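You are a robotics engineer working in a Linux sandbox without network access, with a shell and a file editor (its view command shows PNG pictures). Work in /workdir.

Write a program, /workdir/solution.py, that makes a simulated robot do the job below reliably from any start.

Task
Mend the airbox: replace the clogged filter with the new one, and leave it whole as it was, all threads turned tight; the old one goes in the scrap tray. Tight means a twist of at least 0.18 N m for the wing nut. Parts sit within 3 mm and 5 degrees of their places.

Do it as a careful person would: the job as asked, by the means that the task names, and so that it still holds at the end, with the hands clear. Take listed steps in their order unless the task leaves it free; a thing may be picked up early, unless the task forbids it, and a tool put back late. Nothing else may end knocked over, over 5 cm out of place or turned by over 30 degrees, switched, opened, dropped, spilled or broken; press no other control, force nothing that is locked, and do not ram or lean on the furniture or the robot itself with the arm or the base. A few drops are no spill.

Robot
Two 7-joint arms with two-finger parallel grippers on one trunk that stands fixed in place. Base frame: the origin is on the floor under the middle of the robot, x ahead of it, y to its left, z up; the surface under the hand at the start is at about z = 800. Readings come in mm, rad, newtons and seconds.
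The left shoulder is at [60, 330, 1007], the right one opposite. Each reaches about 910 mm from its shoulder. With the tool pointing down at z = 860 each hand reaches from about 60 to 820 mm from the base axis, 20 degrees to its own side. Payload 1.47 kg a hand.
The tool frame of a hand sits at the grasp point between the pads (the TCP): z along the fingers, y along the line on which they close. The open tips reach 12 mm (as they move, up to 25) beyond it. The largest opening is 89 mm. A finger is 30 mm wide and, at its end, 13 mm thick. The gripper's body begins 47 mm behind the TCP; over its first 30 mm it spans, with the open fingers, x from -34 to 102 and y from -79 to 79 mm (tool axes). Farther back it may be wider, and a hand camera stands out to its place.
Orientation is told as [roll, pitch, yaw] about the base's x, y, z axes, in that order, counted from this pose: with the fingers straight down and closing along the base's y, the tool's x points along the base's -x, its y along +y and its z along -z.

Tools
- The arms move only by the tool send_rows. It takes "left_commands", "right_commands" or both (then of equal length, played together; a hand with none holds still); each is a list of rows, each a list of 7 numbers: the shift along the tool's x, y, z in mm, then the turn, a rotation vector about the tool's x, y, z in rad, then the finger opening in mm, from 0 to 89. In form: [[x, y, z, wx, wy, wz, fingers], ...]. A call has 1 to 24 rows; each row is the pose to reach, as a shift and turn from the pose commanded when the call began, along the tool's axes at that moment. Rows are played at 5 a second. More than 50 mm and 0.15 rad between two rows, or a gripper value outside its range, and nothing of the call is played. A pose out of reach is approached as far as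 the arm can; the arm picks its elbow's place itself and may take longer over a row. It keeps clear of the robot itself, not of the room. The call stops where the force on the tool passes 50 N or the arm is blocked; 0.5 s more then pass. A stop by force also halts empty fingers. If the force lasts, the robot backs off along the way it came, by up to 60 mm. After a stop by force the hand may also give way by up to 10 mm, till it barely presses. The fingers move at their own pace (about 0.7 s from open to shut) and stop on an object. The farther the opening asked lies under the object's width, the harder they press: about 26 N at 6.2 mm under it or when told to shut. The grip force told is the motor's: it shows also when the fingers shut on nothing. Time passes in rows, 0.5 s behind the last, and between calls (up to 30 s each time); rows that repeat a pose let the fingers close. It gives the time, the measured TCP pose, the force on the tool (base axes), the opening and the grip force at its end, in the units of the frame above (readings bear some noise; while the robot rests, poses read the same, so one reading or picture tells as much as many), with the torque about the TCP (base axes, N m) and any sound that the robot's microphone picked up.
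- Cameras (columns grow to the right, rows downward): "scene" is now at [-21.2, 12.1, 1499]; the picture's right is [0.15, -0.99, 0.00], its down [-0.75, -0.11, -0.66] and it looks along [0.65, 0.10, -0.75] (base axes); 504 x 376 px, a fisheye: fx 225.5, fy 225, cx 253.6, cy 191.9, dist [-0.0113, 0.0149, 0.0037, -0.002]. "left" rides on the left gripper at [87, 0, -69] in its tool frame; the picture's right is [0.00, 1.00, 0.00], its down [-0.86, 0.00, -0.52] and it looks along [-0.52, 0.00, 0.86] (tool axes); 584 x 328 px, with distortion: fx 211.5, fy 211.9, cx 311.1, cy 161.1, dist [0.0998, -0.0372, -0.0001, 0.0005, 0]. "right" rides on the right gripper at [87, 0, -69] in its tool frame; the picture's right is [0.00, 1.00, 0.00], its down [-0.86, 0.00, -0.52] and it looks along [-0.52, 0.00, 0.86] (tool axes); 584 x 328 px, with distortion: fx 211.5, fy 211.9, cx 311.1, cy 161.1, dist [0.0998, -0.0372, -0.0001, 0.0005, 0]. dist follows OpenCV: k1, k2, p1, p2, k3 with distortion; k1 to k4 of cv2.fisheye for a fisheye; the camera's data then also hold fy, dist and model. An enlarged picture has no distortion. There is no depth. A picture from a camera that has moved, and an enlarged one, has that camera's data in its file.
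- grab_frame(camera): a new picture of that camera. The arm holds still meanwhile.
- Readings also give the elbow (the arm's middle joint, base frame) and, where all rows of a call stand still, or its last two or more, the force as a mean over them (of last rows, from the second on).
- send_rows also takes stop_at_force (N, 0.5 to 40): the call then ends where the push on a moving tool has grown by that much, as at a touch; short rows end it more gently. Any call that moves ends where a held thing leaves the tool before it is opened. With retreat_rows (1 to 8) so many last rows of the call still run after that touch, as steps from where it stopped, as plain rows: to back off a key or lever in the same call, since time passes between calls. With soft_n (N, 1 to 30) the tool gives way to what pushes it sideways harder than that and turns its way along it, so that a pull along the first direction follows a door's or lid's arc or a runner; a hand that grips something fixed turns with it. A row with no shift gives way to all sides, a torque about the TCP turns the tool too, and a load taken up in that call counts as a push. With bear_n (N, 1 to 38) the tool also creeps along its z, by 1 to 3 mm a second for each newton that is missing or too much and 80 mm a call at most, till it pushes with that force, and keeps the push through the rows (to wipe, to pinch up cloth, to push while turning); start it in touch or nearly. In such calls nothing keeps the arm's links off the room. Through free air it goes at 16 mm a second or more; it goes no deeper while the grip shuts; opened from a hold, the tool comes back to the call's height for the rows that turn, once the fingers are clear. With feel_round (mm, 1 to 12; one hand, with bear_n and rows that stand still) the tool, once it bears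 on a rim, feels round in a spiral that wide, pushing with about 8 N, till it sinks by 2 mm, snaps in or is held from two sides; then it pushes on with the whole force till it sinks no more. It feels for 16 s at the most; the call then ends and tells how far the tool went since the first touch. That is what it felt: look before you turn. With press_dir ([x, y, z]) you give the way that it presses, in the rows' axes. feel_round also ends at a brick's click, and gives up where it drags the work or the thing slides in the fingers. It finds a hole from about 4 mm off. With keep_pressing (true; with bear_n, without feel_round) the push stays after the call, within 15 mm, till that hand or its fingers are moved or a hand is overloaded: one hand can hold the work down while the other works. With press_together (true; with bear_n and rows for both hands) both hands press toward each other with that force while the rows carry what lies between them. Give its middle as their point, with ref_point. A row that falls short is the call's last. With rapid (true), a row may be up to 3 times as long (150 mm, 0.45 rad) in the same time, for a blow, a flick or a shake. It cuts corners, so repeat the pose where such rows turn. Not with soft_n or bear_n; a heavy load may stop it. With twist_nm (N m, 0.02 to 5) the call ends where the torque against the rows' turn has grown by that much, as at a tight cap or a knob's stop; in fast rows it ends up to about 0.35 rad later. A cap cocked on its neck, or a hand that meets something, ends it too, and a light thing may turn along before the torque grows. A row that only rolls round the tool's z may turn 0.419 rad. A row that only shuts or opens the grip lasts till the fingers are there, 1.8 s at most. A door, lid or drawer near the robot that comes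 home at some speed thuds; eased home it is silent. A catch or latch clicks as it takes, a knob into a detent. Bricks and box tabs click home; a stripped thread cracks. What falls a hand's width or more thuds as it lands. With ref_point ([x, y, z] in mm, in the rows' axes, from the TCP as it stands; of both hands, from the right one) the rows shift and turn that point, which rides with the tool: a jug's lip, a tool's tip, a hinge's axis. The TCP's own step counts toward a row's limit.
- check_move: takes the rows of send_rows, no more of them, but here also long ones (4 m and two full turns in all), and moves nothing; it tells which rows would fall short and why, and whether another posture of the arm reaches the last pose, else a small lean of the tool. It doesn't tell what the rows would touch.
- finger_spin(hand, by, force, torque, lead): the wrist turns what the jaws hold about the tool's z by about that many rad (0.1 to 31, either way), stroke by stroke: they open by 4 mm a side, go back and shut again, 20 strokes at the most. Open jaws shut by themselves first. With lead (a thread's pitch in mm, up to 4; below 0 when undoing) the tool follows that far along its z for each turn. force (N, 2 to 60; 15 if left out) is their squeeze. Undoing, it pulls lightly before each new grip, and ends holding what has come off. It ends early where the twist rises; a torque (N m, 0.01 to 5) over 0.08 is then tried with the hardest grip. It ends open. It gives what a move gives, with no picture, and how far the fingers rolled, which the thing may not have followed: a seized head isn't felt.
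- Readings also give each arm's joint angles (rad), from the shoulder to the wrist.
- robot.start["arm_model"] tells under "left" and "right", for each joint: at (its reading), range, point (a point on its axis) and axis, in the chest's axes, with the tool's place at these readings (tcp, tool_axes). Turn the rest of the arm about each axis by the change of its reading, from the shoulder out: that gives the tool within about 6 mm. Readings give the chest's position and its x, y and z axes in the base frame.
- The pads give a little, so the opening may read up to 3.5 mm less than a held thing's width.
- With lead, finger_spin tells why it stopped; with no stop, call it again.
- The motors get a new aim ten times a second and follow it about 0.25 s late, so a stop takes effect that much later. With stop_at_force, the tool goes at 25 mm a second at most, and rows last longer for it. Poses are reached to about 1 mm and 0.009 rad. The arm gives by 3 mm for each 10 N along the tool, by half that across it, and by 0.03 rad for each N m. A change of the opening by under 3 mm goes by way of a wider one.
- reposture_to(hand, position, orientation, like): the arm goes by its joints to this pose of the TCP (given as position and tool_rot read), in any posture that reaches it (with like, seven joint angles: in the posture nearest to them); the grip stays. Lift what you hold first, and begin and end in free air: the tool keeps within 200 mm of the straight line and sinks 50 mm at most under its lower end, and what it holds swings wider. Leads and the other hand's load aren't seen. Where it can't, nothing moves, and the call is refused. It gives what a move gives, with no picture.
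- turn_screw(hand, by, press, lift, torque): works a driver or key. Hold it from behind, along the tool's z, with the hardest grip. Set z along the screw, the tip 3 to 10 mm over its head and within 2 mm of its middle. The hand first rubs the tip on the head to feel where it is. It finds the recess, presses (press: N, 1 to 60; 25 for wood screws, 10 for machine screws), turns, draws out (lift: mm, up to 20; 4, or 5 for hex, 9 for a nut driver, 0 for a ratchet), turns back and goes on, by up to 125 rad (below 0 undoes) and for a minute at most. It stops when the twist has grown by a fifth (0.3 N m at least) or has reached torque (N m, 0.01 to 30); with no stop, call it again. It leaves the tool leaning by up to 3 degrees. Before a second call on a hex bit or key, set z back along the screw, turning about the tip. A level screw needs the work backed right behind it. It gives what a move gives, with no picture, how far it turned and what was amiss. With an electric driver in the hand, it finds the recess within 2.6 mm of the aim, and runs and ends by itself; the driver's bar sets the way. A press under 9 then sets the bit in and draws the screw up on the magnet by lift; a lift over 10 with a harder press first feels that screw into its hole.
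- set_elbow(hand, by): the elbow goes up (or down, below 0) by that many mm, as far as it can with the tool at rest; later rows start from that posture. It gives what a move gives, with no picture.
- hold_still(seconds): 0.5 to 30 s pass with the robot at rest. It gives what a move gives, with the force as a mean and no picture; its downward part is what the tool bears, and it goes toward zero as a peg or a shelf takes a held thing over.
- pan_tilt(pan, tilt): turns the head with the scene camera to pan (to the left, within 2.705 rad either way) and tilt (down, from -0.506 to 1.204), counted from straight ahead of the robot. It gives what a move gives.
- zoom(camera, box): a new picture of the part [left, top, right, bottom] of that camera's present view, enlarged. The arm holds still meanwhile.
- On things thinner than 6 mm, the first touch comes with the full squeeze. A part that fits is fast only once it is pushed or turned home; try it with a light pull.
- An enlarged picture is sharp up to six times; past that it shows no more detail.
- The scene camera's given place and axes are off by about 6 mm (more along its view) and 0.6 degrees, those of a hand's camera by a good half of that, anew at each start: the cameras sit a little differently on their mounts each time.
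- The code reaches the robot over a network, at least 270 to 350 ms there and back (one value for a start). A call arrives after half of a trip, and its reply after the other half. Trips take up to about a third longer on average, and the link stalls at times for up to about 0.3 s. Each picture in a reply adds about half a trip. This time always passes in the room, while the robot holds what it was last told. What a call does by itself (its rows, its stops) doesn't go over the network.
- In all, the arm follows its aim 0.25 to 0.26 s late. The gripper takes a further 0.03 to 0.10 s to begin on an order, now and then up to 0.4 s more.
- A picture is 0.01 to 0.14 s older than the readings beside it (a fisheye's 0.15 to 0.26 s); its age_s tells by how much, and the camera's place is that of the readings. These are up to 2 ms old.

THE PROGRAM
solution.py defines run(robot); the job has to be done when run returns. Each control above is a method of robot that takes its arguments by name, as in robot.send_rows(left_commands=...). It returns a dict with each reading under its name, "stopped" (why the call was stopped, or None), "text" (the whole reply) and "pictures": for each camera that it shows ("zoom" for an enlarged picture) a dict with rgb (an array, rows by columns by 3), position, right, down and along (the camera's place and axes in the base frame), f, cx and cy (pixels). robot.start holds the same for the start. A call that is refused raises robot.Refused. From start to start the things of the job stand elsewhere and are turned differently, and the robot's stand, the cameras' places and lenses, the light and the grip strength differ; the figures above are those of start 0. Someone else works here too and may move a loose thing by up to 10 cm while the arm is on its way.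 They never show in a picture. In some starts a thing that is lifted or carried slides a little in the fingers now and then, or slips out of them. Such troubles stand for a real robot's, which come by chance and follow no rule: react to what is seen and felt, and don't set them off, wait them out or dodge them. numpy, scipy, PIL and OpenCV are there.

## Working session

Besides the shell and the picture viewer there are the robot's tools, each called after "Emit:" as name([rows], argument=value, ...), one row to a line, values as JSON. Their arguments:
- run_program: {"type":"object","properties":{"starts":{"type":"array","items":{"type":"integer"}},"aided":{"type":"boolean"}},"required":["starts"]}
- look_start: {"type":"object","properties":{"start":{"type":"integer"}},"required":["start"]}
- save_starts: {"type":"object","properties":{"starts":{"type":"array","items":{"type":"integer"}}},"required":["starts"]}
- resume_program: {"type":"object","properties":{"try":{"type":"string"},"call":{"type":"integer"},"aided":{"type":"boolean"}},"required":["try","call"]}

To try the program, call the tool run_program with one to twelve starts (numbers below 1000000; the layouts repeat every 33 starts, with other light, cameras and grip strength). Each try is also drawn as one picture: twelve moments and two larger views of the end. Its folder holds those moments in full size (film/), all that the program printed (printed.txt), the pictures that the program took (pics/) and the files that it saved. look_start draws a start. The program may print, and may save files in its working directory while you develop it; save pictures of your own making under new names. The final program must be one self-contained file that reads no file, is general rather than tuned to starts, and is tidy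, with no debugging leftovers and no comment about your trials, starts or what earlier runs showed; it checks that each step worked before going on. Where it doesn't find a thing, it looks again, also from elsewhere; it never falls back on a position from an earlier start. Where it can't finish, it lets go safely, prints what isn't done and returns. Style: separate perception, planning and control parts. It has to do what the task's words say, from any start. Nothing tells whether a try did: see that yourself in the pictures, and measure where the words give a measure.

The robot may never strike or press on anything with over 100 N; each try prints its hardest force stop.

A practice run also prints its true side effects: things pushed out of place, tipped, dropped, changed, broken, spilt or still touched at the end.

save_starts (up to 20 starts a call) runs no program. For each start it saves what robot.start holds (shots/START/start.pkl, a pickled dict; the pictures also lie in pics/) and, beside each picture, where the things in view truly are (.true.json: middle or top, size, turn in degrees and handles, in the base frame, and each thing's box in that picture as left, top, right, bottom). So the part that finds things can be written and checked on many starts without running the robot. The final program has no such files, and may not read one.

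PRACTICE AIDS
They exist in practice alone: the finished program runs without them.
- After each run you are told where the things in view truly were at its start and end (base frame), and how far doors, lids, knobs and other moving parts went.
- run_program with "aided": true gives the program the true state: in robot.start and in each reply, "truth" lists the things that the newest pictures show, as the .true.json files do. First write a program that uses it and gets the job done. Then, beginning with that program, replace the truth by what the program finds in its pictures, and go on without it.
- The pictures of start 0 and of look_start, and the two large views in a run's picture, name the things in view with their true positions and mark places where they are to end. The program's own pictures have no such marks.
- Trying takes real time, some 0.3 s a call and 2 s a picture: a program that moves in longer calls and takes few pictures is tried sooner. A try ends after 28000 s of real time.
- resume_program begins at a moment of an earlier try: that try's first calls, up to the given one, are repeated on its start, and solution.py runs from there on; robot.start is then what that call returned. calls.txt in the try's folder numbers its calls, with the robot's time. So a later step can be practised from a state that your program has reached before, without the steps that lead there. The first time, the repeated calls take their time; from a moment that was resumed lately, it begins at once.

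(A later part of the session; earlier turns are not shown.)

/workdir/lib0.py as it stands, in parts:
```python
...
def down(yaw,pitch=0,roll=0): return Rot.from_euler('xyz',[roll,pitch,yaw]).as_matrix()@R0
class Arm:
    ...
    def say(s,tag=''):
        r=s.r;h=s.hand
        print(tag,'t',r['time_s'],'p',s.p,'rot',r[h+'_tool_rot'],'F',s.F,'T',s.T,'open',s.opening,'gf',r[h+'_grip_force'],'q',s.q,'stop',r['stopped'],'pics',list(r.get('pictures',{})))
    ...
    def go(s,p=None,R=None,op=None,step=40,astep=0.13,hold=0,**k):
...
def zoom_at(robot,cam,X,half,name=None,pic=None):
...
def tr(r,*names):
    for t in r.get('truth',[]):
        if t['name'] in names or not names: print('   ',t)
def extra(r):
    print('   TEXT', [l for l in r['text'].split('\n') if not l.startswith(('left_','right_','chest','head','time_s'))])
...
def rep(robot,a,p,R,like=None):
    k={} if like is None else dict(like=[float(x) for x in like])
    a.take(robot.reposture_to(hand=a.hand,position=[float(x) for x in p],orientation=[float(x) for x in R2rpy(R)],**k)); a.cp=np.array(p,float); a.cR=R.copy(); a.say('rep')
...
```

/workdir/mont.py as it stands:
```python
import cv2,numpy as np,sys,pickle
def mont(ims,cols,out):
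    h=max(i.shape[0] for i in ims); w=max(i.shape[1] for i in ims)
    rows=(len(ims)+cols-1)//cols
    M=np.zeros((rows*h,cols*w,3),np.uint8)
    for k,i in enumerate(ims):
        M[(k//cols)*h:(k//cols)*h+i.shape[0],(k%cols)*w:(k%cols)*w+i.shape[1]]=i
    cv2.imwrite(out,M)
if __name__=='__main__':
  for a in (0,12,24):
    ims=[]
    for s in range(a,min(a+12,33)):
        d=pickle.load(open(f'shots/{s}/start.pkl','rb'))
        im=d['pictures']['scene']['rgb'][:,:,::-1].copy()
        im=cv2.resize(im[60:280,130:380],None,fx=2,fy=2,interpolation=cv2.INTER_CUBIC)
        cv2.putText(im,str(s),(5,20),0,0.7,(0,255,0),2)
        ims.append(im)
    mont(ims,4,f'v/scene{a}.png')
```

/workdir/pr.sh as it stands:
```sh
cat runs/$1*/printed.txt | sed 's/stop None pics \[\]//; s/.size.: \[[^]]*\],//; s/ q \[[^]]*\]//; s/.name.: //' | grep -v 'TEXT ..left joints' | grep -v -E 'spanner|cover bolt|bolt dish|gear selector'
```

```bash
cd /workdir; bash pr.sh 016 | sed 's/stop stopped in row \([0-9]*\).*as was asked.*/STOP \1/'; tail -1 runs/016_start0/calls.txt; python3 -c "
from mont import *
d='runs/016_start0/'
import os
mont([cv2.imread(d+n+'.png') for n in ['n0','n1','n2','n3','n4'] if os.path.exists(d+n+'.png')],3,'v/m.png')"
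```

```text
rep t 2.5 p [651.2 126.4 978.6] rot [0.0, 0.0, 0.785] F [ 0.1 -0.4  0.1] T [0.03 0.02 0.01] open 88.9 gf 0.1 
down t 3.9 p [650.  124.1 935.6] rot [-0.002, 0.0, 0.785] F [ 0.  -0.8 -0.3] T [ 0.01  0.04 -0.06] open 45.8 gf 0.1 
grip t 6.3 p [649.  125.4 936.5] rot [0.001, 0.0, 0.785] F [-2.5  1.3  1. ] T [ 0.08  0.08 -0.03] open 14.7 gf 26.0 
loosen t 8.6 p [649.1 125.3 936.5] rot [0.0, 0.0, 0.882] F [ 0.5  0.  -0.7] T [-0.02 -0.05 -0.03] open 14.7 gf 26.1 
    {'wing nut', 'centre': [651.0, 127.0, 917.0],  'yaw': -130.0, 'tilt': 0, 'foot_top_z': [908.0, 926.0]}
loosen t 10.0 p [649.3 125.2 936.5] rot [0.003, -0.001, 0.98] F [ 0.7 -0.1 -0.2] T [ 0.    0.03 -0.02] open 14.7 gf 26.3 
    {'wing nut', 'centre': [651.0, 127.0, 917.0],  'yaw': -124.0, 'tilt': 0, 'foot_top_z': [908.0, 926.0]}
loosen t 11.4 p [649.4 125.1 936.5] rot [0.002, 0.0, 1.079] F [ 1.5 -1.8 -0.3] T [ 0.03 -0.01 -0.04] open 14.7 gf 25.6 
    {'wing nut', 'centre': [651.0, 127.0, 917.0],  'yaw': -119.0, 'tilt': 0, 'foot_top_z': [908.0, 926.0]}
loosen t 12.8 p [649.1 125.7 936.1] rot [-0.001, 0.006, 1.177] F [ 2.1 -4.2  0.5] T [-0.05 -0.03 -0.07] open 14.7 gf 26.0 
    {'wing nut', 'centre': [651.0, 127.0, 917.0],  'yaw': -113.0, 'tilt': 0, 'foot_top_z': [908.0, 926.0]}
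loosen t 14.2 p [649.3 125.6 936.1] rot [-0.003, 0.005, 1.273] F [ 0.2 -3.1  0.7] T [-0.09 -0.02 -0.03] open 14.7 gf 26.4 
    {'wing nut', 'centre': [651.0, 127.0, 917.0],  'yaw': -107.0, 'tilt': 0, 'foot_top_z': [908.0, 926.0]}
loosen t 15.6 p [649.4 125.6 936.1] rot [0.0, 0.003, 1.372] F [ 2.3 -4.3  0.6] T [-0.06  0.01 -0.03] open 14.7 gf 25.8 
    {'wing nut', 'centre': [651.0, 127.0, 917.0],  'yaw': -102.0, 'tilt': 0, 'foot_top_z': [908.0, 926.0]}
loosen t 17.0 p [649.6 125.5 936.1] rot [0.0, 0.001, 1.468] F [-1.3 -3.8  1.1] T [-0.08 -0.03  0.  ] open 14.7 gf 25.7 
    {'wing nut', 'centre': [651.0, 127.0, 917.0],  'yaw': -97.0, 'tilt': 0, 'foot_top_z': [908.0, 926.0]}
loosen t 18.4 p [651.  125.3 936.7] rot [-0.003, 0.001, 1.567] F [ 2.  -3.4  0.8] T [-0.12 -0.02 -0.07] open 14.7 gf 25.9 
    {'wing nut', 'centre': [651.0, 127.0, 917.0],  'yaw': -91.0, 'tilt': 0, 'foot_top_z': [908.0, 926.0]}
loosen t 20.5 p [651.3 128.5 936.3] rot [0.007, 0.006, -2.353] F [ 4.2 -1.3  1.8] T [-0.06 -0.03  0.  ] open 14.7 gf 26.0 
    {'wing nut', 'centre': [651.0, 127.0, 917.0],  'yaw': 43.0, 'tilt': 0, 'foot_top_z': [908.0, 926.0]}
back t 23.7 p [650.4 126.5 935.1] rot [0.003, 0.002, 0.779] F [0.3 0.2 0.9] T [ 0.01 -0.01 -0.03] open 46.0 gf 0.1 
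stroke t 28.7 p [650.8 127.5 937. ] rot [0.0, -0.001, 0.781] F [-0.5 -0.7  0.3] T [ 0.01 -0.04  0.02] open 46.0 gf 0.1 
    {'wing nut', 'centre': [651.0, 127.0, 918.0],  'yaw': -147.0, 'tilt': 0, 'foot_top_z': [909.0, 927.0]}
stroke t 33.8 p [649.  127.4 935. ] rot [-0.004, -0.002, 0.784] F [ 0.3 -0.6  0.7] T [-0.02  0.02 -0.02] open 46.0 gf 0.0 
    {'wing nut', 'centre': [651.0, 127.0, 918.0],  'yaw': 21.0, 'tilt': 0, 'foot_top_z': [909.0, 927.0]}
stroke t 39.0 p [650.7 128.7 936.2] rot [0.002, 0.0, 0.787] F [ 0.1  1.  -1.1] T [ 0.   -0.03 -0.02] open 45.7 gf 0.0 
    {'wing nut', 'centre': [651.0, 127.0, 919.0],  'yaw': -162.0, 'tilt': 0, 'foot_top_z': [910.0, 928.0]}
stroke t 43.9 p [650.2 126.8 938. ] rot [0.002, -0.001, 0.783] F [-1.1 -0.5  0. ] T [-0.02  0.01 -0.03] open 45.7 gf 0.0 
    {'wing nut', 'centre': [651.0, 127.0, 919.0],  'yaw': 15.0, 'tilt': 0, 'foot_top_z': [910.0, 928.0]}
stroke t 49.1 p [650.6 127.8 937.8] rot [-0.001, 0.002, 0.787] F [ 0.2  0.4 -0.8] T [-0.04 -0.02 -0.01] open 45.7 gf 0.0 
    {'wing nut', 'centre': [651.0, 127.0, 920.0],  'yaw': -158.0, 'tilt': 0, 'foot_top_z': [911.0, 929.0]}
stroke t 54.5 p [650.8 128.  938.6] rot [0.0, -0.001, 0.782] F [-0.1 -0.3  0.3] T [-0.01  0.01 -0.02] open 45.7 gf 0.1 
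    {'wing nut', 'centre': [651.0, 127.0, 920.0],  'yaw': 26.0, 'tilt': 0, 'foot_top_z': [911.0, 929.0]}
stroke t 60.1 p [651.1 127.7 939.1] rot [-0.005, 0.0, 0.784] F [ 0.5 -0.1 -0.3] T [-0.04  0.    0.02] open 45.7 gf 0.1 
    {'wing nut', 'centre': [651.0, 127.0, 921.0],  'yaw': -153.0, 'tilt': 0, 'foot_top_z': [912.0, 930.0]}
stroke t 65.1 p [650.6 127.4 940.6] rot [-0.005, 0.0, 0.784] F [0.4 1.2 0.1] T [ 0.04  0.08 -0.01] open 45.7 gf 0.2 
    {'wing nut', 'centre': [651.0, 127.0, 921.0],  'yaw': 16.0, 'tilt': 0, 'foot_top_z': [912.0, 930.0]}
turned t 68.7 p [650.4 126.9 940.4] rot [-0.003, -0.005, -2.362] F [-1.5 -2.6 -7.9] T [-0.08 -0.05  0.03] open 15.0 gf 25.7 
    {'wing nut', 'centre': [651.0, 127.0, 922.0],  'yaw': -154.0, 'tilt': 0, 'foot_top_z': [913.0, 931.0]}
back t 71.7 p [651.4 127.9 941.4] rot [0.003, -0.003, 0.783] F [ 0.  -0.3 -0.4] T [ 0.01 -0.03 -0.01] open 45.5 gf 0.0 
turned t 75.2 p [650.2 127.6 940.4] rot [-0.001, -0.001, -2.359] F [ 1.5  0.4 -6.7] T [-0.02 -0.09  0.01] open 14.7 gf 25.7 
    {'wing nut', 'centre': [651.0, 127.0, 922.0],  'yaw': 26.0, 'tilt': 0, 'foot_top_z': [913.0, 931.0]}
back t 78.4 p [649.2 128.2 939.7] rot [0.001, -0.001, 0.781] F [-0.2  0.3  0.7] T [-0.01 -0.02  0.02] open 45.3 gf 0.0 
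turned t 81.8 p [651.2 128.2 942. ] rot [0.001, -0.001, -2.353] F [ 2.7 -1.5 -5.4] T [-0.02 -0.08 -0.01] open 14.9 gf 25.5 
    {'wing nut', 'centre': [651.0, 127.0, 923.0],  'yaw': -154.0, 'tilt': 0, 'foot_top_z': [914.0, 932.0]}
back t 84.8 p [649.1 127.7 940.1] rot [0.002, -0.001, 0.778] F [ 0.  -0.1 -0.7] T [ 0.03 -0.01 -0.04] open 45.6 gf 0.1 
turned t 88.2 p [651.  127.7 945.2] rot [0.003, -0.001, -2.359] F [0.2 0.6 0.3] T [ 0.01 -0.01  0.  ] open 14.7 gf 26.0 
    {'wing nut', 'centre': [651.0, 127.0, 928.0],  'yaw': 26.0, 'tilt': 0, 'foot_top_z': [919.0, 937.0]}
up t 89.3 p [651.7 128.1 964.8] rot [0.003, -0.001, -2.359] F [0.8 1.2 0.5] T [-0.02  0.   -0.02] open 14.7 gf 26.2 
    {'wing nut', 'centre': [652.0, 128.0, 946.0],  'yaw': 26.0, 'tilt': 0, 'foot_top_z': [937.0, 955.0]}
    {'wing nut', 'centre': [681.0, 245.0, 823.0],  'yaw': -19.0, 'tilt': 0, 'foot_top_z': [814.0, 832.0]}
touch t 96.5 p [680.3 245.9 827.9] rot [-0.002, 0.002, -3.139] F [0.1 1.3 1. ] T [ 0.01 -0.01  0.  ] open 14.7 gf 25.7 STOP 7
    {'wing nut', 'centre': [679.0, 245.0, 809.0],  'yaw': -19.0, 'tilt': 0, 'foot_top_z': [800.0, 818.0]}
    {'wing nut', 'centre': [679.0, 245.0, 809.0],  'yaw': -19.0, 'tilt': 0, 'foot_top_z': [800.0, 818.0]}
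rep t 101.1 p [679.5 245.5 868.8] rot [-0.002, 0.0, -3.139] F [0.1 0.8 0.4] T [-0.01  0.06  0.01] open 39.4 gf 0.0 
regrip t 104.0 p [679.  245.1 826.3] rot [-0.002, 0.0, -3.139] F [-0.2  0.3  0. ] T [-0.02 -0.01  0.01] open 14.9 gf 26.3 
    {'wing nut', 'centre': [678.0, 242.0, 943.0],  'yaw': -17.0, 'tilt': 1, 'foot_top_z': [933.0, 952.0]}
rep t 108.9 p [652.1 127.6 965.7] rot [0.001, 0.0, -2.356] F [ 0.1  0.3 -0.2] T [ 0.02  0.02 -0.02] open 14.9 gf 26.1 
    {'wing nut', 'centre': [650.0, 128.0, 946.0],  'yaw': 27.0, 'tilt': 1, 'foot_top_z': [937.0, 956.0]}
51 111.0 s send_rows
```

View /workdir/v/m.png

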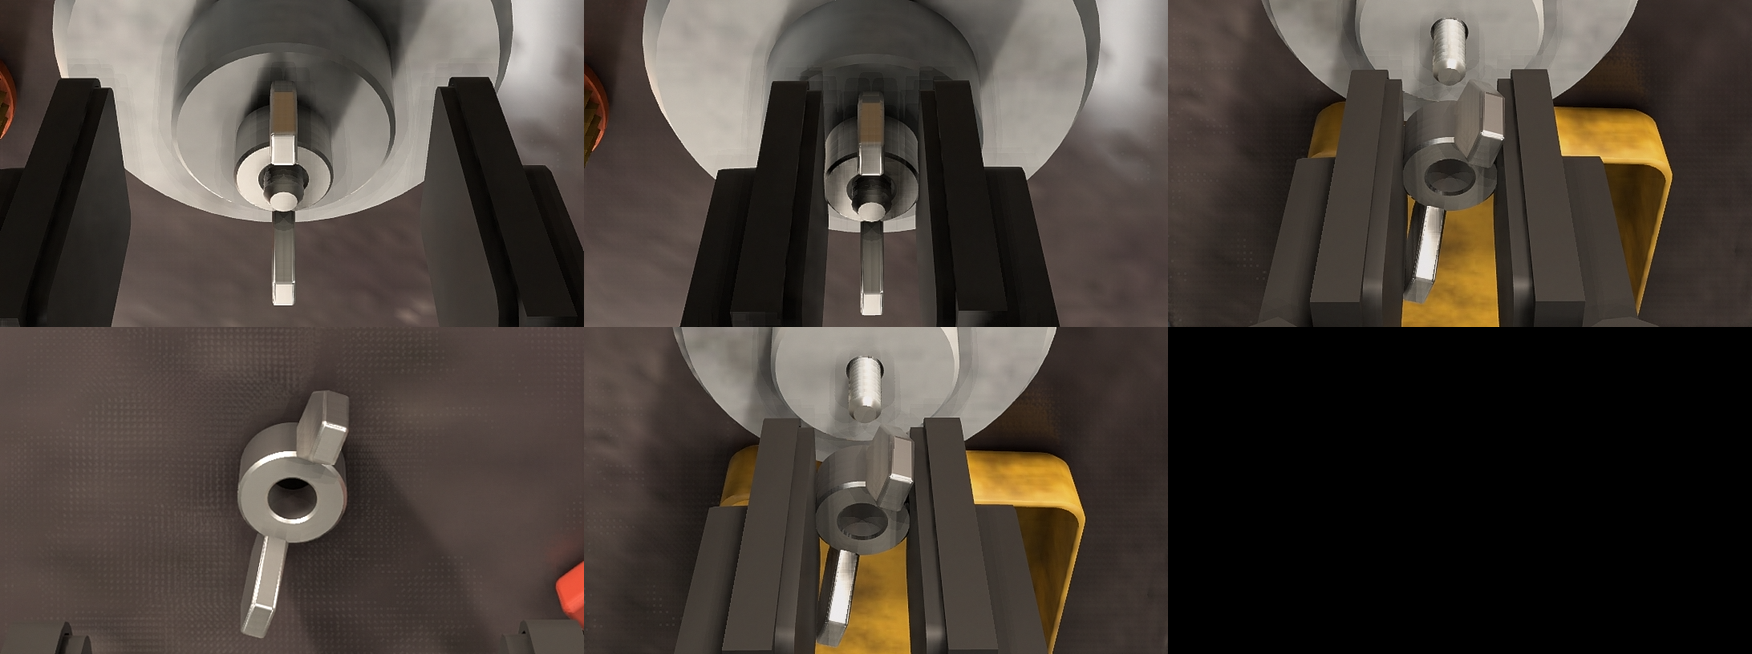

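```bash
cd /workdir; cat > exp.py <<'E'
def run(robot):
    a=Arm(robot,'left'); a.open=0
    c=np.array([650.5,127.3,0]); R=down(np.radians(225))
    rep(robot,a,c+[0,0,965],R,a.q)
    for d in ((0,0),(1.5,0),(0,2.5),(-3.5,0),(0,-1.5),(0,0)):
        rep(robot,a,c+[*d,958],R,a.q); tr(a.r,'wing nut')
        a.go(c+[*d,930],stop_at_force=3,step=2); a.say('touch %s'%(d,)); tr(a.r,'wing nut')
        if d!=(0,0) or a.r['time_s']<125: a.go([a.cp[0],a.cp[1],958])
    for i in range(16):
        rows=[[0,0,0,0,0,0,0]]*2+[[0,0,0.5*k/8,0,0,np.pi*k/8,0] for k in range(1,9)]
        if i<2: r=a.rows(rows+rows[-1:],bear_n=4)
        else: r=a.rows(rows+rows[-1:]*2,twist_nm=0.15)
        a.say('turned'); tr(r,'wing nut')
        if r['stopped']: break
        if i<2:
            r=a.rows([[0,0,-3,0,0,0,0]]*3); a.say('pull'); tr(r,'wing nut'); a.rows([[0,0,3,0,0,0,0]])
        a.rows([[0,0,0,0,0,0,46]]+[[0,0,0,0,0,-np.pi*k/8,46] for k in range(1,9)]); a.say('back')
        if i==1: a.go(c+[0,0,940.5],R)
    for k in range(6):
        a.rows([[0,0,0,0,0,0.05,0]]*5); a.say('more'); tr(a.r,'wing nut'); extra(a.r)
        if abs(a.T[2])>0.35: break
    zoom_at(robot,'left',c+[0,0,917],45,'n1')
    a.go(op=46); a.say('open');  tr(a.r,'wing nut')
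E
cat lib0.py kin.py exp.py > solution.py
```

```text
(no output)
```

Emit:
resume_program(try="016_start0", call=51, aided=true)

```text
start 0: the program ran to its end; ended at 172 s after 37 calls; force stops 0; side effects: none; picture: runs/017_start0/film.png
truly, at the start (base frame, mm): new filter middle [788.0, 101.0, 829.0], turned -101.0 degrees; grey airbox cover middle [651.0, 127.0, 870.0], turned -135.0 degrees; wing nut middle [651.0, 127.0, 917.0], turned -135.0 degrees; scrap tray top [528.0, -10.0, 804.0], turned -137.0 degrees; scrap tray middle [528.0, -10.0, 815.0], turned -137.0 degrees
truly, at the end (base frame, mm): new filter middle [788.0, 101.0, 829.0], turned -101.0 degrees; grey airbox cover middle [651.0, 127.0, 870.0], turned -135.0 degrees; wing nut middle [682.0, 175.0, 817.0], turned -40.0 degrees; scrap tray top [528.0, -10.0, 804.0], turned -137.0 degrees; scrap tray middle [528.0, -10.0, 815.0], turned -137.0 degrees; bolt dish middle [972.0, 95.0, 821.0], turned -135.0 degrees; cover bolt middle [921.0, -133.0, 938.0], turned -135.0 degrees; cover bolt middle [820.0, -226.0, 938.0], turned -135.0 degrees; gear selector star middle [864.0, -214.0, 913.0], turned to 0.0 degrees (shut 0.0, open 216.0); spanner middle [683.0, -279.0, 803.0], turned -43.0 degrees
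truly, parts that move: gear selector star turns from 0 (shut) to 216 (open) degrees: 0 at the start, 0 to 0 on the way, 0 at the end
15.0, 18.0], 'yaw': -40.0, 'tilt': 0, 'foot_top_z': [808.0, 826.0]}
   TEXT ["left joints allow a turn about the tool's z of: [2.967, -3.665]"]
more t 162.2 p [651.1 126.1 939.4] rot [0.0, 0.0, 2.442] F [-3.5  0.   0.9] T [0.02 0.04 0.08] open 5.8 gf 26.0 q [ 0.375  0.564 -0.061  1.347  0.035  1.232 -0.387] stop None pics []
    {'name': 'wing nut', 'centre': [682.0, 175.0, 817.0], 'size': [37.0, 15.0, 18.0], 'yaw': -40.0, 'tilt': 0, 'foot_top_z': [808.0, 826.0]}
   TEXT ["left joints allow a turn about the tool's z of: [2.793, -3.665]"]
more t 164.0 p [651.2 126.  939.4] rot [0.004, -0.003, 2.389] F [-3.  -0.2  0.5] T [-0.04  0.05  0.09] open 5.8 gf 26.2 q [ 0.368  0.569 -0.051  1.339  0.03   1.239 -0.436] stop None pics []
    {'name': 'wing nut', 'centre': [682.0, 175.0, 817.0], 'size': [37.0, 15.0, 18.0], 'yaw': -40.0, 'tilt': 0, 'foot_top_z': [808.0, 826.0]}
   TEXT ["left joints allow a turn about the tool's z of: [2.793, -3.84]"]
more t 165.8 p [651.1 125.9 939.4] rot [0.003, 0.001, 2.337] F [ 0.5 -2.9  0.2] T [-0.05 -0.01  0.11] open 5.8 gf 26.4 q [ 0.361  0.562 -0.042  1.349  0.024  1.23  -0.487] stop None pics []
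    {'name': 'wing nut', 'centre': [682.0, 175.0, 817.0], 'size': [37.0, 15.0, 18.0], 'yaw': -40.0, 'tilt': 0, 'foot_top_z': [808.0, 826.0]}
   TEXT ["left joints allow a turn about the tool's z of: [2.793, -3.84]"]
more t 167.6 p [651.  126.  939.4] rot [0.002, 0.001, 2.293] F [ 0.3 -2.8 -0.2] T [-0.05 -0.02  0.07] open 5.8 gf 26.1 q [ 0.354  0.56  -0.033  1.353  0.023  1.227 -0.532] stop None pics []
    {'name': 'wing nut', 'centre': [682.0, 175.0, 817.0], 'size': [37.0, 15.0, 18.0], 'yaw': -40.0, 'tilt': 0, 'foot_top_z': [808.0, 826.0]}
   TEXT ["left joints allow a turn about the tool's z of: [2.793, -3.84]"]
more t 169.4 p [650.9 126.  939.4] rot [0.002, 0.002, 2.243] F [-1.8 -0.6  0.3] T [-0.05 -0.06  0.06] open 5.8 gf 26.5 q [ 0.347  0.562 -0.024  1.351  0.017  1.229 -0.579] stop None pics []
    {'name': 'wing nut', 'centre': [682.0, 175.0, 817.0], 'size': [37.0, 15.0, 18.0], 'yaw': -40.0, 'tilt': 0, 'foot_top_z': [808.0, 826.0]}
   TEXT ["left joints allow a turn about the tool's z of: [2.618, -3.84]"]
open t 171.5 p [650.9 126.  939.4] rot [0.002, 0.002, 2.243] F [-0.1  0.1 -0.4] T [-0.01  0.02  0.02] open 45.5 gf 0.0 q [ 0.347  0.562 -0.024  1.351  0.017  1.229 -0.579] stop None pics []
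    {'name': 'wing nut', 'centre': [682.0, 175.0, 817.0], 'size': [37.0, 15.0, 18.0], 'yaw': -40.0, 'tilt': 0, 'foot_top_z': [808.0, 826.0]}
```

```bash
cd /workdir; bash pr.sh 017 | sed 's/stop stopped in row \([0-9]*\).*force on the tool changed.*/STOP \1/' | grep -v '^rep'
```

```text
    {'wing nut', 'centre': [682.0, 175.0, 817.0],  'yaw': -40.0, 'tilt': 0, 'foot_top_z': [808.0, 826.0]}
touch (0, 0) t 113.3 p [648.9 127.8 945.8] rot [0.005, 0.0, -2.357] F [0.1 0.4 1. ] T [ 0.    0.02 -0.03] open 0.1 gf 21.4 STOP 9
    {'wing nut', 'centre': [682.0, 175.0, 817.0],  'yaw': -40.0, 'tilt': 0, 'foot_top_z': [808.0, 826.0]}
    {'wing nut', 'centre': [682.0, 175.0, 817.0],  'yaw': -40.0, 'tilt': 0, 'foot_top_z': [808.0, 826.0]}
touch (1.5, 0) t 117.8 p [652.2 127.  945.1] rot [0.005, 0.0, -2.357] F [-0.4  0.1  0. ] T [-0.01  0.04  0.  ] open 0.1 gf 21.1 STOP 8
    {'wing nut', 'centre': [682.0, 175.0, 817.0],  'yaw': -40.0, 'tilt': 0, 'foot_top_z': [808.0, 826.0]}
    {'wing nut', 'centre': [682.0, 175.0, 817.0],  'yaw': -40.0, 'tilt': 0, 'foot_top_z': [808.0, 826.0]}
touch (0, 2.5) t 122.4 p [650.6 129.4 945.6] rot [0.005, 0.0, -2.357] F [ 0.  -0.1  0.2] T [ 0.02 -0.03  0.01] open 0.1 gf 20.8 STOP 9
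    {'wing nut', 'centre': [682.0, 175.0, 817.0],  'yaw': -40.0, 'tilt': 0, 'foot_top_z': [808.0, 826.0]}
    {'wing nut', 'centre': [682.0, 175.0, 817.0],  'yaw': -40.0, 'tilt': 0, 'foot_top_z': [808.0, 826.0]}
touch (-3.5, 0) t 127.0 p [646.8 127.8 945. ] rot [0.005, 0.002, -2.357] F [ 0.2 -0.8  0. ] T [-0.01  0.01 -0.04] open 0.1 gf 21.2 STOP 9
    {'wing nut', 'centre': [682.0, 175.0, 817.0],  'yaw': -40.0, 'tilt': 0, 'foot_top_z': [808.0, 826.0]}
    {'wing nut', 'centre': [682.0, 175.0, 817.0],  'yaw': -40.0, 'tilt': 0, 'foot_top_z': [808.0, 826.0]}
touch (0, -1.5) t 131.7 p [650.7 125.1 945.7] rot [0.005, 0.0, -2.357] F [ 0.1 -0.2 -0.4] T [0.02 0.02 0.01] open 0.1 gf 21.3 STOP 9
    {'wing nut', 'centre': [682.0, 175.0, 817.0],  'yaw': -40.0, 'tilt': 0, 'foot_top_z': [808.0, 826.0]}
    {'wing nut', 'centre': [682.0, 175.0, 817.0],  'yaw': -40.0, 'tilt': 0, 'foot_top_z': [808.0, 826.0]}
touch (0, 0) t 136.3 p [651.8 126.8 945.1] rot [0.005, 0.0, -2.357] F [-1.  -1.1  0.3] T [-0.03  0.   -0.01] open 0.1 gf 21.1 STOP 9
    {'wing nut', 'centre': [682.0, 175.0, 817.0],  'yaw': -40.0, 'tilt': 0, 'foot_top_z': [808.0, 826.0]}
turned t 139.5 p [651.7 127.1 945.1] rot [-0.004, -0.002, 0.779] F [ 0.2 -0.1  3.1] T [-0.02  0.   -0.01] open 0.1 gf 21.3 
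    {'wing nut', 'centre': [682.0, 175.0, 817.0],  'yaw': -40.0, 'tilt': 0, 'foot_top_z': [808.0, 826.0]}
pull t 140.9 p [650.7 126.8 947.3] rot [-0.005, 0.001, 0.785] F [-0.4 -0.3 -0.4] T [-0.05 -0.01 -0.04] open 0.1 gf 21.6 
    {'wing nut', 'centre': [682.0, 175.0, 817.0],  'yaw': -40.0, 'tilt': 0, 'foot_top_z': [808.0, 826.0]}
back t 145.0 p [651.6 127.1 945.1] rot [0.005, -0.002, -2.358] F [ 0.1 -0.3 -0.3] T [ 0.   -0.01  0.01] open 46.5 gf 0.0 
turned t 148.9 p [650.8 126.5 946.5] rot [-0.004, -0.001, 0.78] F [ 0.1 -1.3  4.5] T [-0.03  0.02  0.  ] open 0.0 gf 20.6 
    {'wing nut', 'centre': [682.0, 175.0, 817.0],  'yaw': -40.0, 'tilt': 0, 'foot_top_z': [808.0, 826.0]}
pull t 150.3 p [651.9 128.7 947.8] rot [-0.002, -0.001, 0.783] F [ 0.8 -0.6 -0.3] T [ 0.05 -0.01  0.03] open 0.0 gf 21.2 
    {'wing nut', 'centre': [682.0, 175.0, 817.0],  'yaw': -40.0, 'tilt': 0, 'foot_top_z': [808.0, 826.0]}
back t 154.3 p [652.  128.3 946.1] rot [0.003, 0.001, -2.352] F [0.5 0.  0.3] T [0.02 0.   0.  ] open 45.6 gf 0.0 
turned t 158.6 p [650.9 126.3 939.4] rot [0.001, 0.002, 2.54] F [-0.5 -1.5 -0.9] T [ 0.03 -0.08 -0.01] open 5.8 gf 25.6 stop stopped in row 7 (left hand): the torque grew by the amount asked; the commanded pose is now the measured one pics []
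    {'wing nut', 'centre': [682.0, 175.0, 817.0],  'yaw': -40.0, 'tilt': 0, 'foot_top_z': [808.0, 826.0]}
more t 160.4 p [651.  126.2 939.4] rot [0.001, 0.0, 2.49] F [-0.5 -0.8 -0.5] T [ 0.02 -0.02  0.15] open 5.8 gf 26.2 
    {'wing nut', 'centre': [682.0, 175.0, 817.0],  'yaw': -40.0, 'tilt': 0, 'foot_top_z': [808.0, 826.0]}
more t 162.2 p [651.1 126.1 939.4] rot [0.0, 0.0, 2.442] F [-3.5  0.   0.9] T [0.02 0.04 0.08] open 5.8 gf 26.0 
    {'wing nut', 'centre': [682.0, 175.0, 817.0],  'yaw': -40.0, 'tilt': 0, 'foot_top_z': [808.0, 826.0]}
more t 164.0 p [651.2 126.  939.4] rot [0.004, -0.003, 2.389] F [-3.  -0.2  0.5] T [-0.04  0.05  0.09] open 5.8 gf 26.2 
    {'wing nut', 'centre': [682.0, 175.0, 817.0],  'yaw': -40.0, 'tilt': 0, 'foot_top_z': [808.0, 826.0]}
more t 165.8 p [651.1 125.9 939.4] rot [0.003, 0.001, 2.337] F [ 0.5 -2.9  0.2] T [-0.05 -0.01  0.11] open 5.8 gf 26.4 
    {'wing nut', 'centre': [682.0, 175.0, 817.0],  'yaw': -40.0, 'tilt': 0, 'foot_top_z': [808.0, 826.0]}
more t 167.6 p [651.  126.  939.4] rot [0.002, 0.001, 2.293] F [ 0.3 -2.8 -0.2] T [-0.05 -0.02  0.07] open 5.8 gf 26.1 
    {'wing nut', 'centre': [682.0, 175.0, 817.0],  'yaw': -40.0, 'tilt': 0, 'foot_top_z': [808.0, 826.0]}
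more t 169.4 p [650.9 126.  939.4] rot [0.002, 0.002, 2.243] F [-1.8 -0.6  0.3] T [-0.05 -0.06  0.06] open 5.8 gf 26.5 
    {'wing nut', 'centre': [682.0, 175.0, 817.0],  'yaw': -40.0, 'tilt': 0, 'foot_top_z': [808.0, 826.0]}
open t 171.5 p [650.9 126.  939.4] rot [0.002, 0.002, 2.243] F [-0.1  0.1 -0.4] T [-0.01  0.02  0.02] open 45.5 gf 0.0 
    {'wing nut', 'centre': [682.0, 175.0, 817.0],  'yaw': -40.0, 'tilt': 0, 'foot_top_z': [808.0, 826.0]}
```

```bash
cd /workdir; head -3 runs/017_start0/printed.txt | cut -c1-250; ls runs/017_start0/film runs/017_start0/pics | head -40; paste <(cat runs/016_start0/calls.txt) <(head -53 runs/017_start0/calls.txt) | tail -22
```

```text
rep t 109.7 p [650.9 126.4 963.8] rot [0.005, 0.0, -2.357] F [ 0.9 -1.6 -0.6] T [-0.02  0.    0.03] open 0.1 gf 21.5 q [ 0.627  0.579 -0.429  1.3    0.241  1.307  0.983] stop None pics []
rep t 110.8 p [650.7 126.8 958.6] rot [0.005, 0.0, -2.358] F [ 0.   0.  -0.1] T [-0.01 -0.01  0.01] open 0.1 gf 21.5 q [ 0.628  0.581 -0.428  1.314  0.241  1.292  0.981] stop None pics []
    {'name': 'wing nut', 'centre': [682.0, 175.0, 817.0], 'size': [37.0, 15.0, 18.0], 'yaw': -40.0, 'tilt': 0, 'foot_top_z': [808.0, 826.0]}
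runs/017_start0/film:
00_0s.png
01_13s.png
02_23s.png
03_43s.png
04_63s.png
05_76s.png
06_94s.png
07_107s.png
08_120s.png
09_136s.png
10_154s.png
11_172s.png

runs/017_start0/pics:
109_left.json
109_left.png
110_zoom.json
110_zoom.png
32 88.2 s send_rows	32 86.5 s send_rows
33 89.3 s send_rows	33 87.3 s send_rows
34 89.6 s grab_frame	34 87.6 s grab_frame
35 90.0 s zoom	35 88.0 s zoom
36 92.4 s send_rows	36 90.5 s send_rows
37 94.2 s send_rows	37 92.3 s send_rows
38 96.5 s send_rows	38 94.4 s send_rows
39 97.8 s send_rows	39 95.8 s send_rows
40 99.2 s send_rows	40 97.1 s send_rows
41 99.5 s grab_frame	41 97.4 s grab_frame
42 99.9 s zoom	42 97.5 s zoom
43 101.1 s reposture_to	43 98.7 s reposture_to
44 102.6 s send_rows	44 100.1 s send_rows
45 104.0 s send_rows	45 101.5 s send_rows
46 105.7 s send_rows	46 103.8 s send_rows
47 107.9 s send_rows	47 104.6 s send_rows
48 108.9 s reposture_to	48 106.7 s reposture_to
49 109.2 s grab_frame	49 106.9 s grab_frame
50 109.6 s zoom	50 107.4 s zoom
51 111.0 s send_rows	51 108.7 s send_rows
	52 109.7 s reposture_to
	53 110.8 s reposture_to
```

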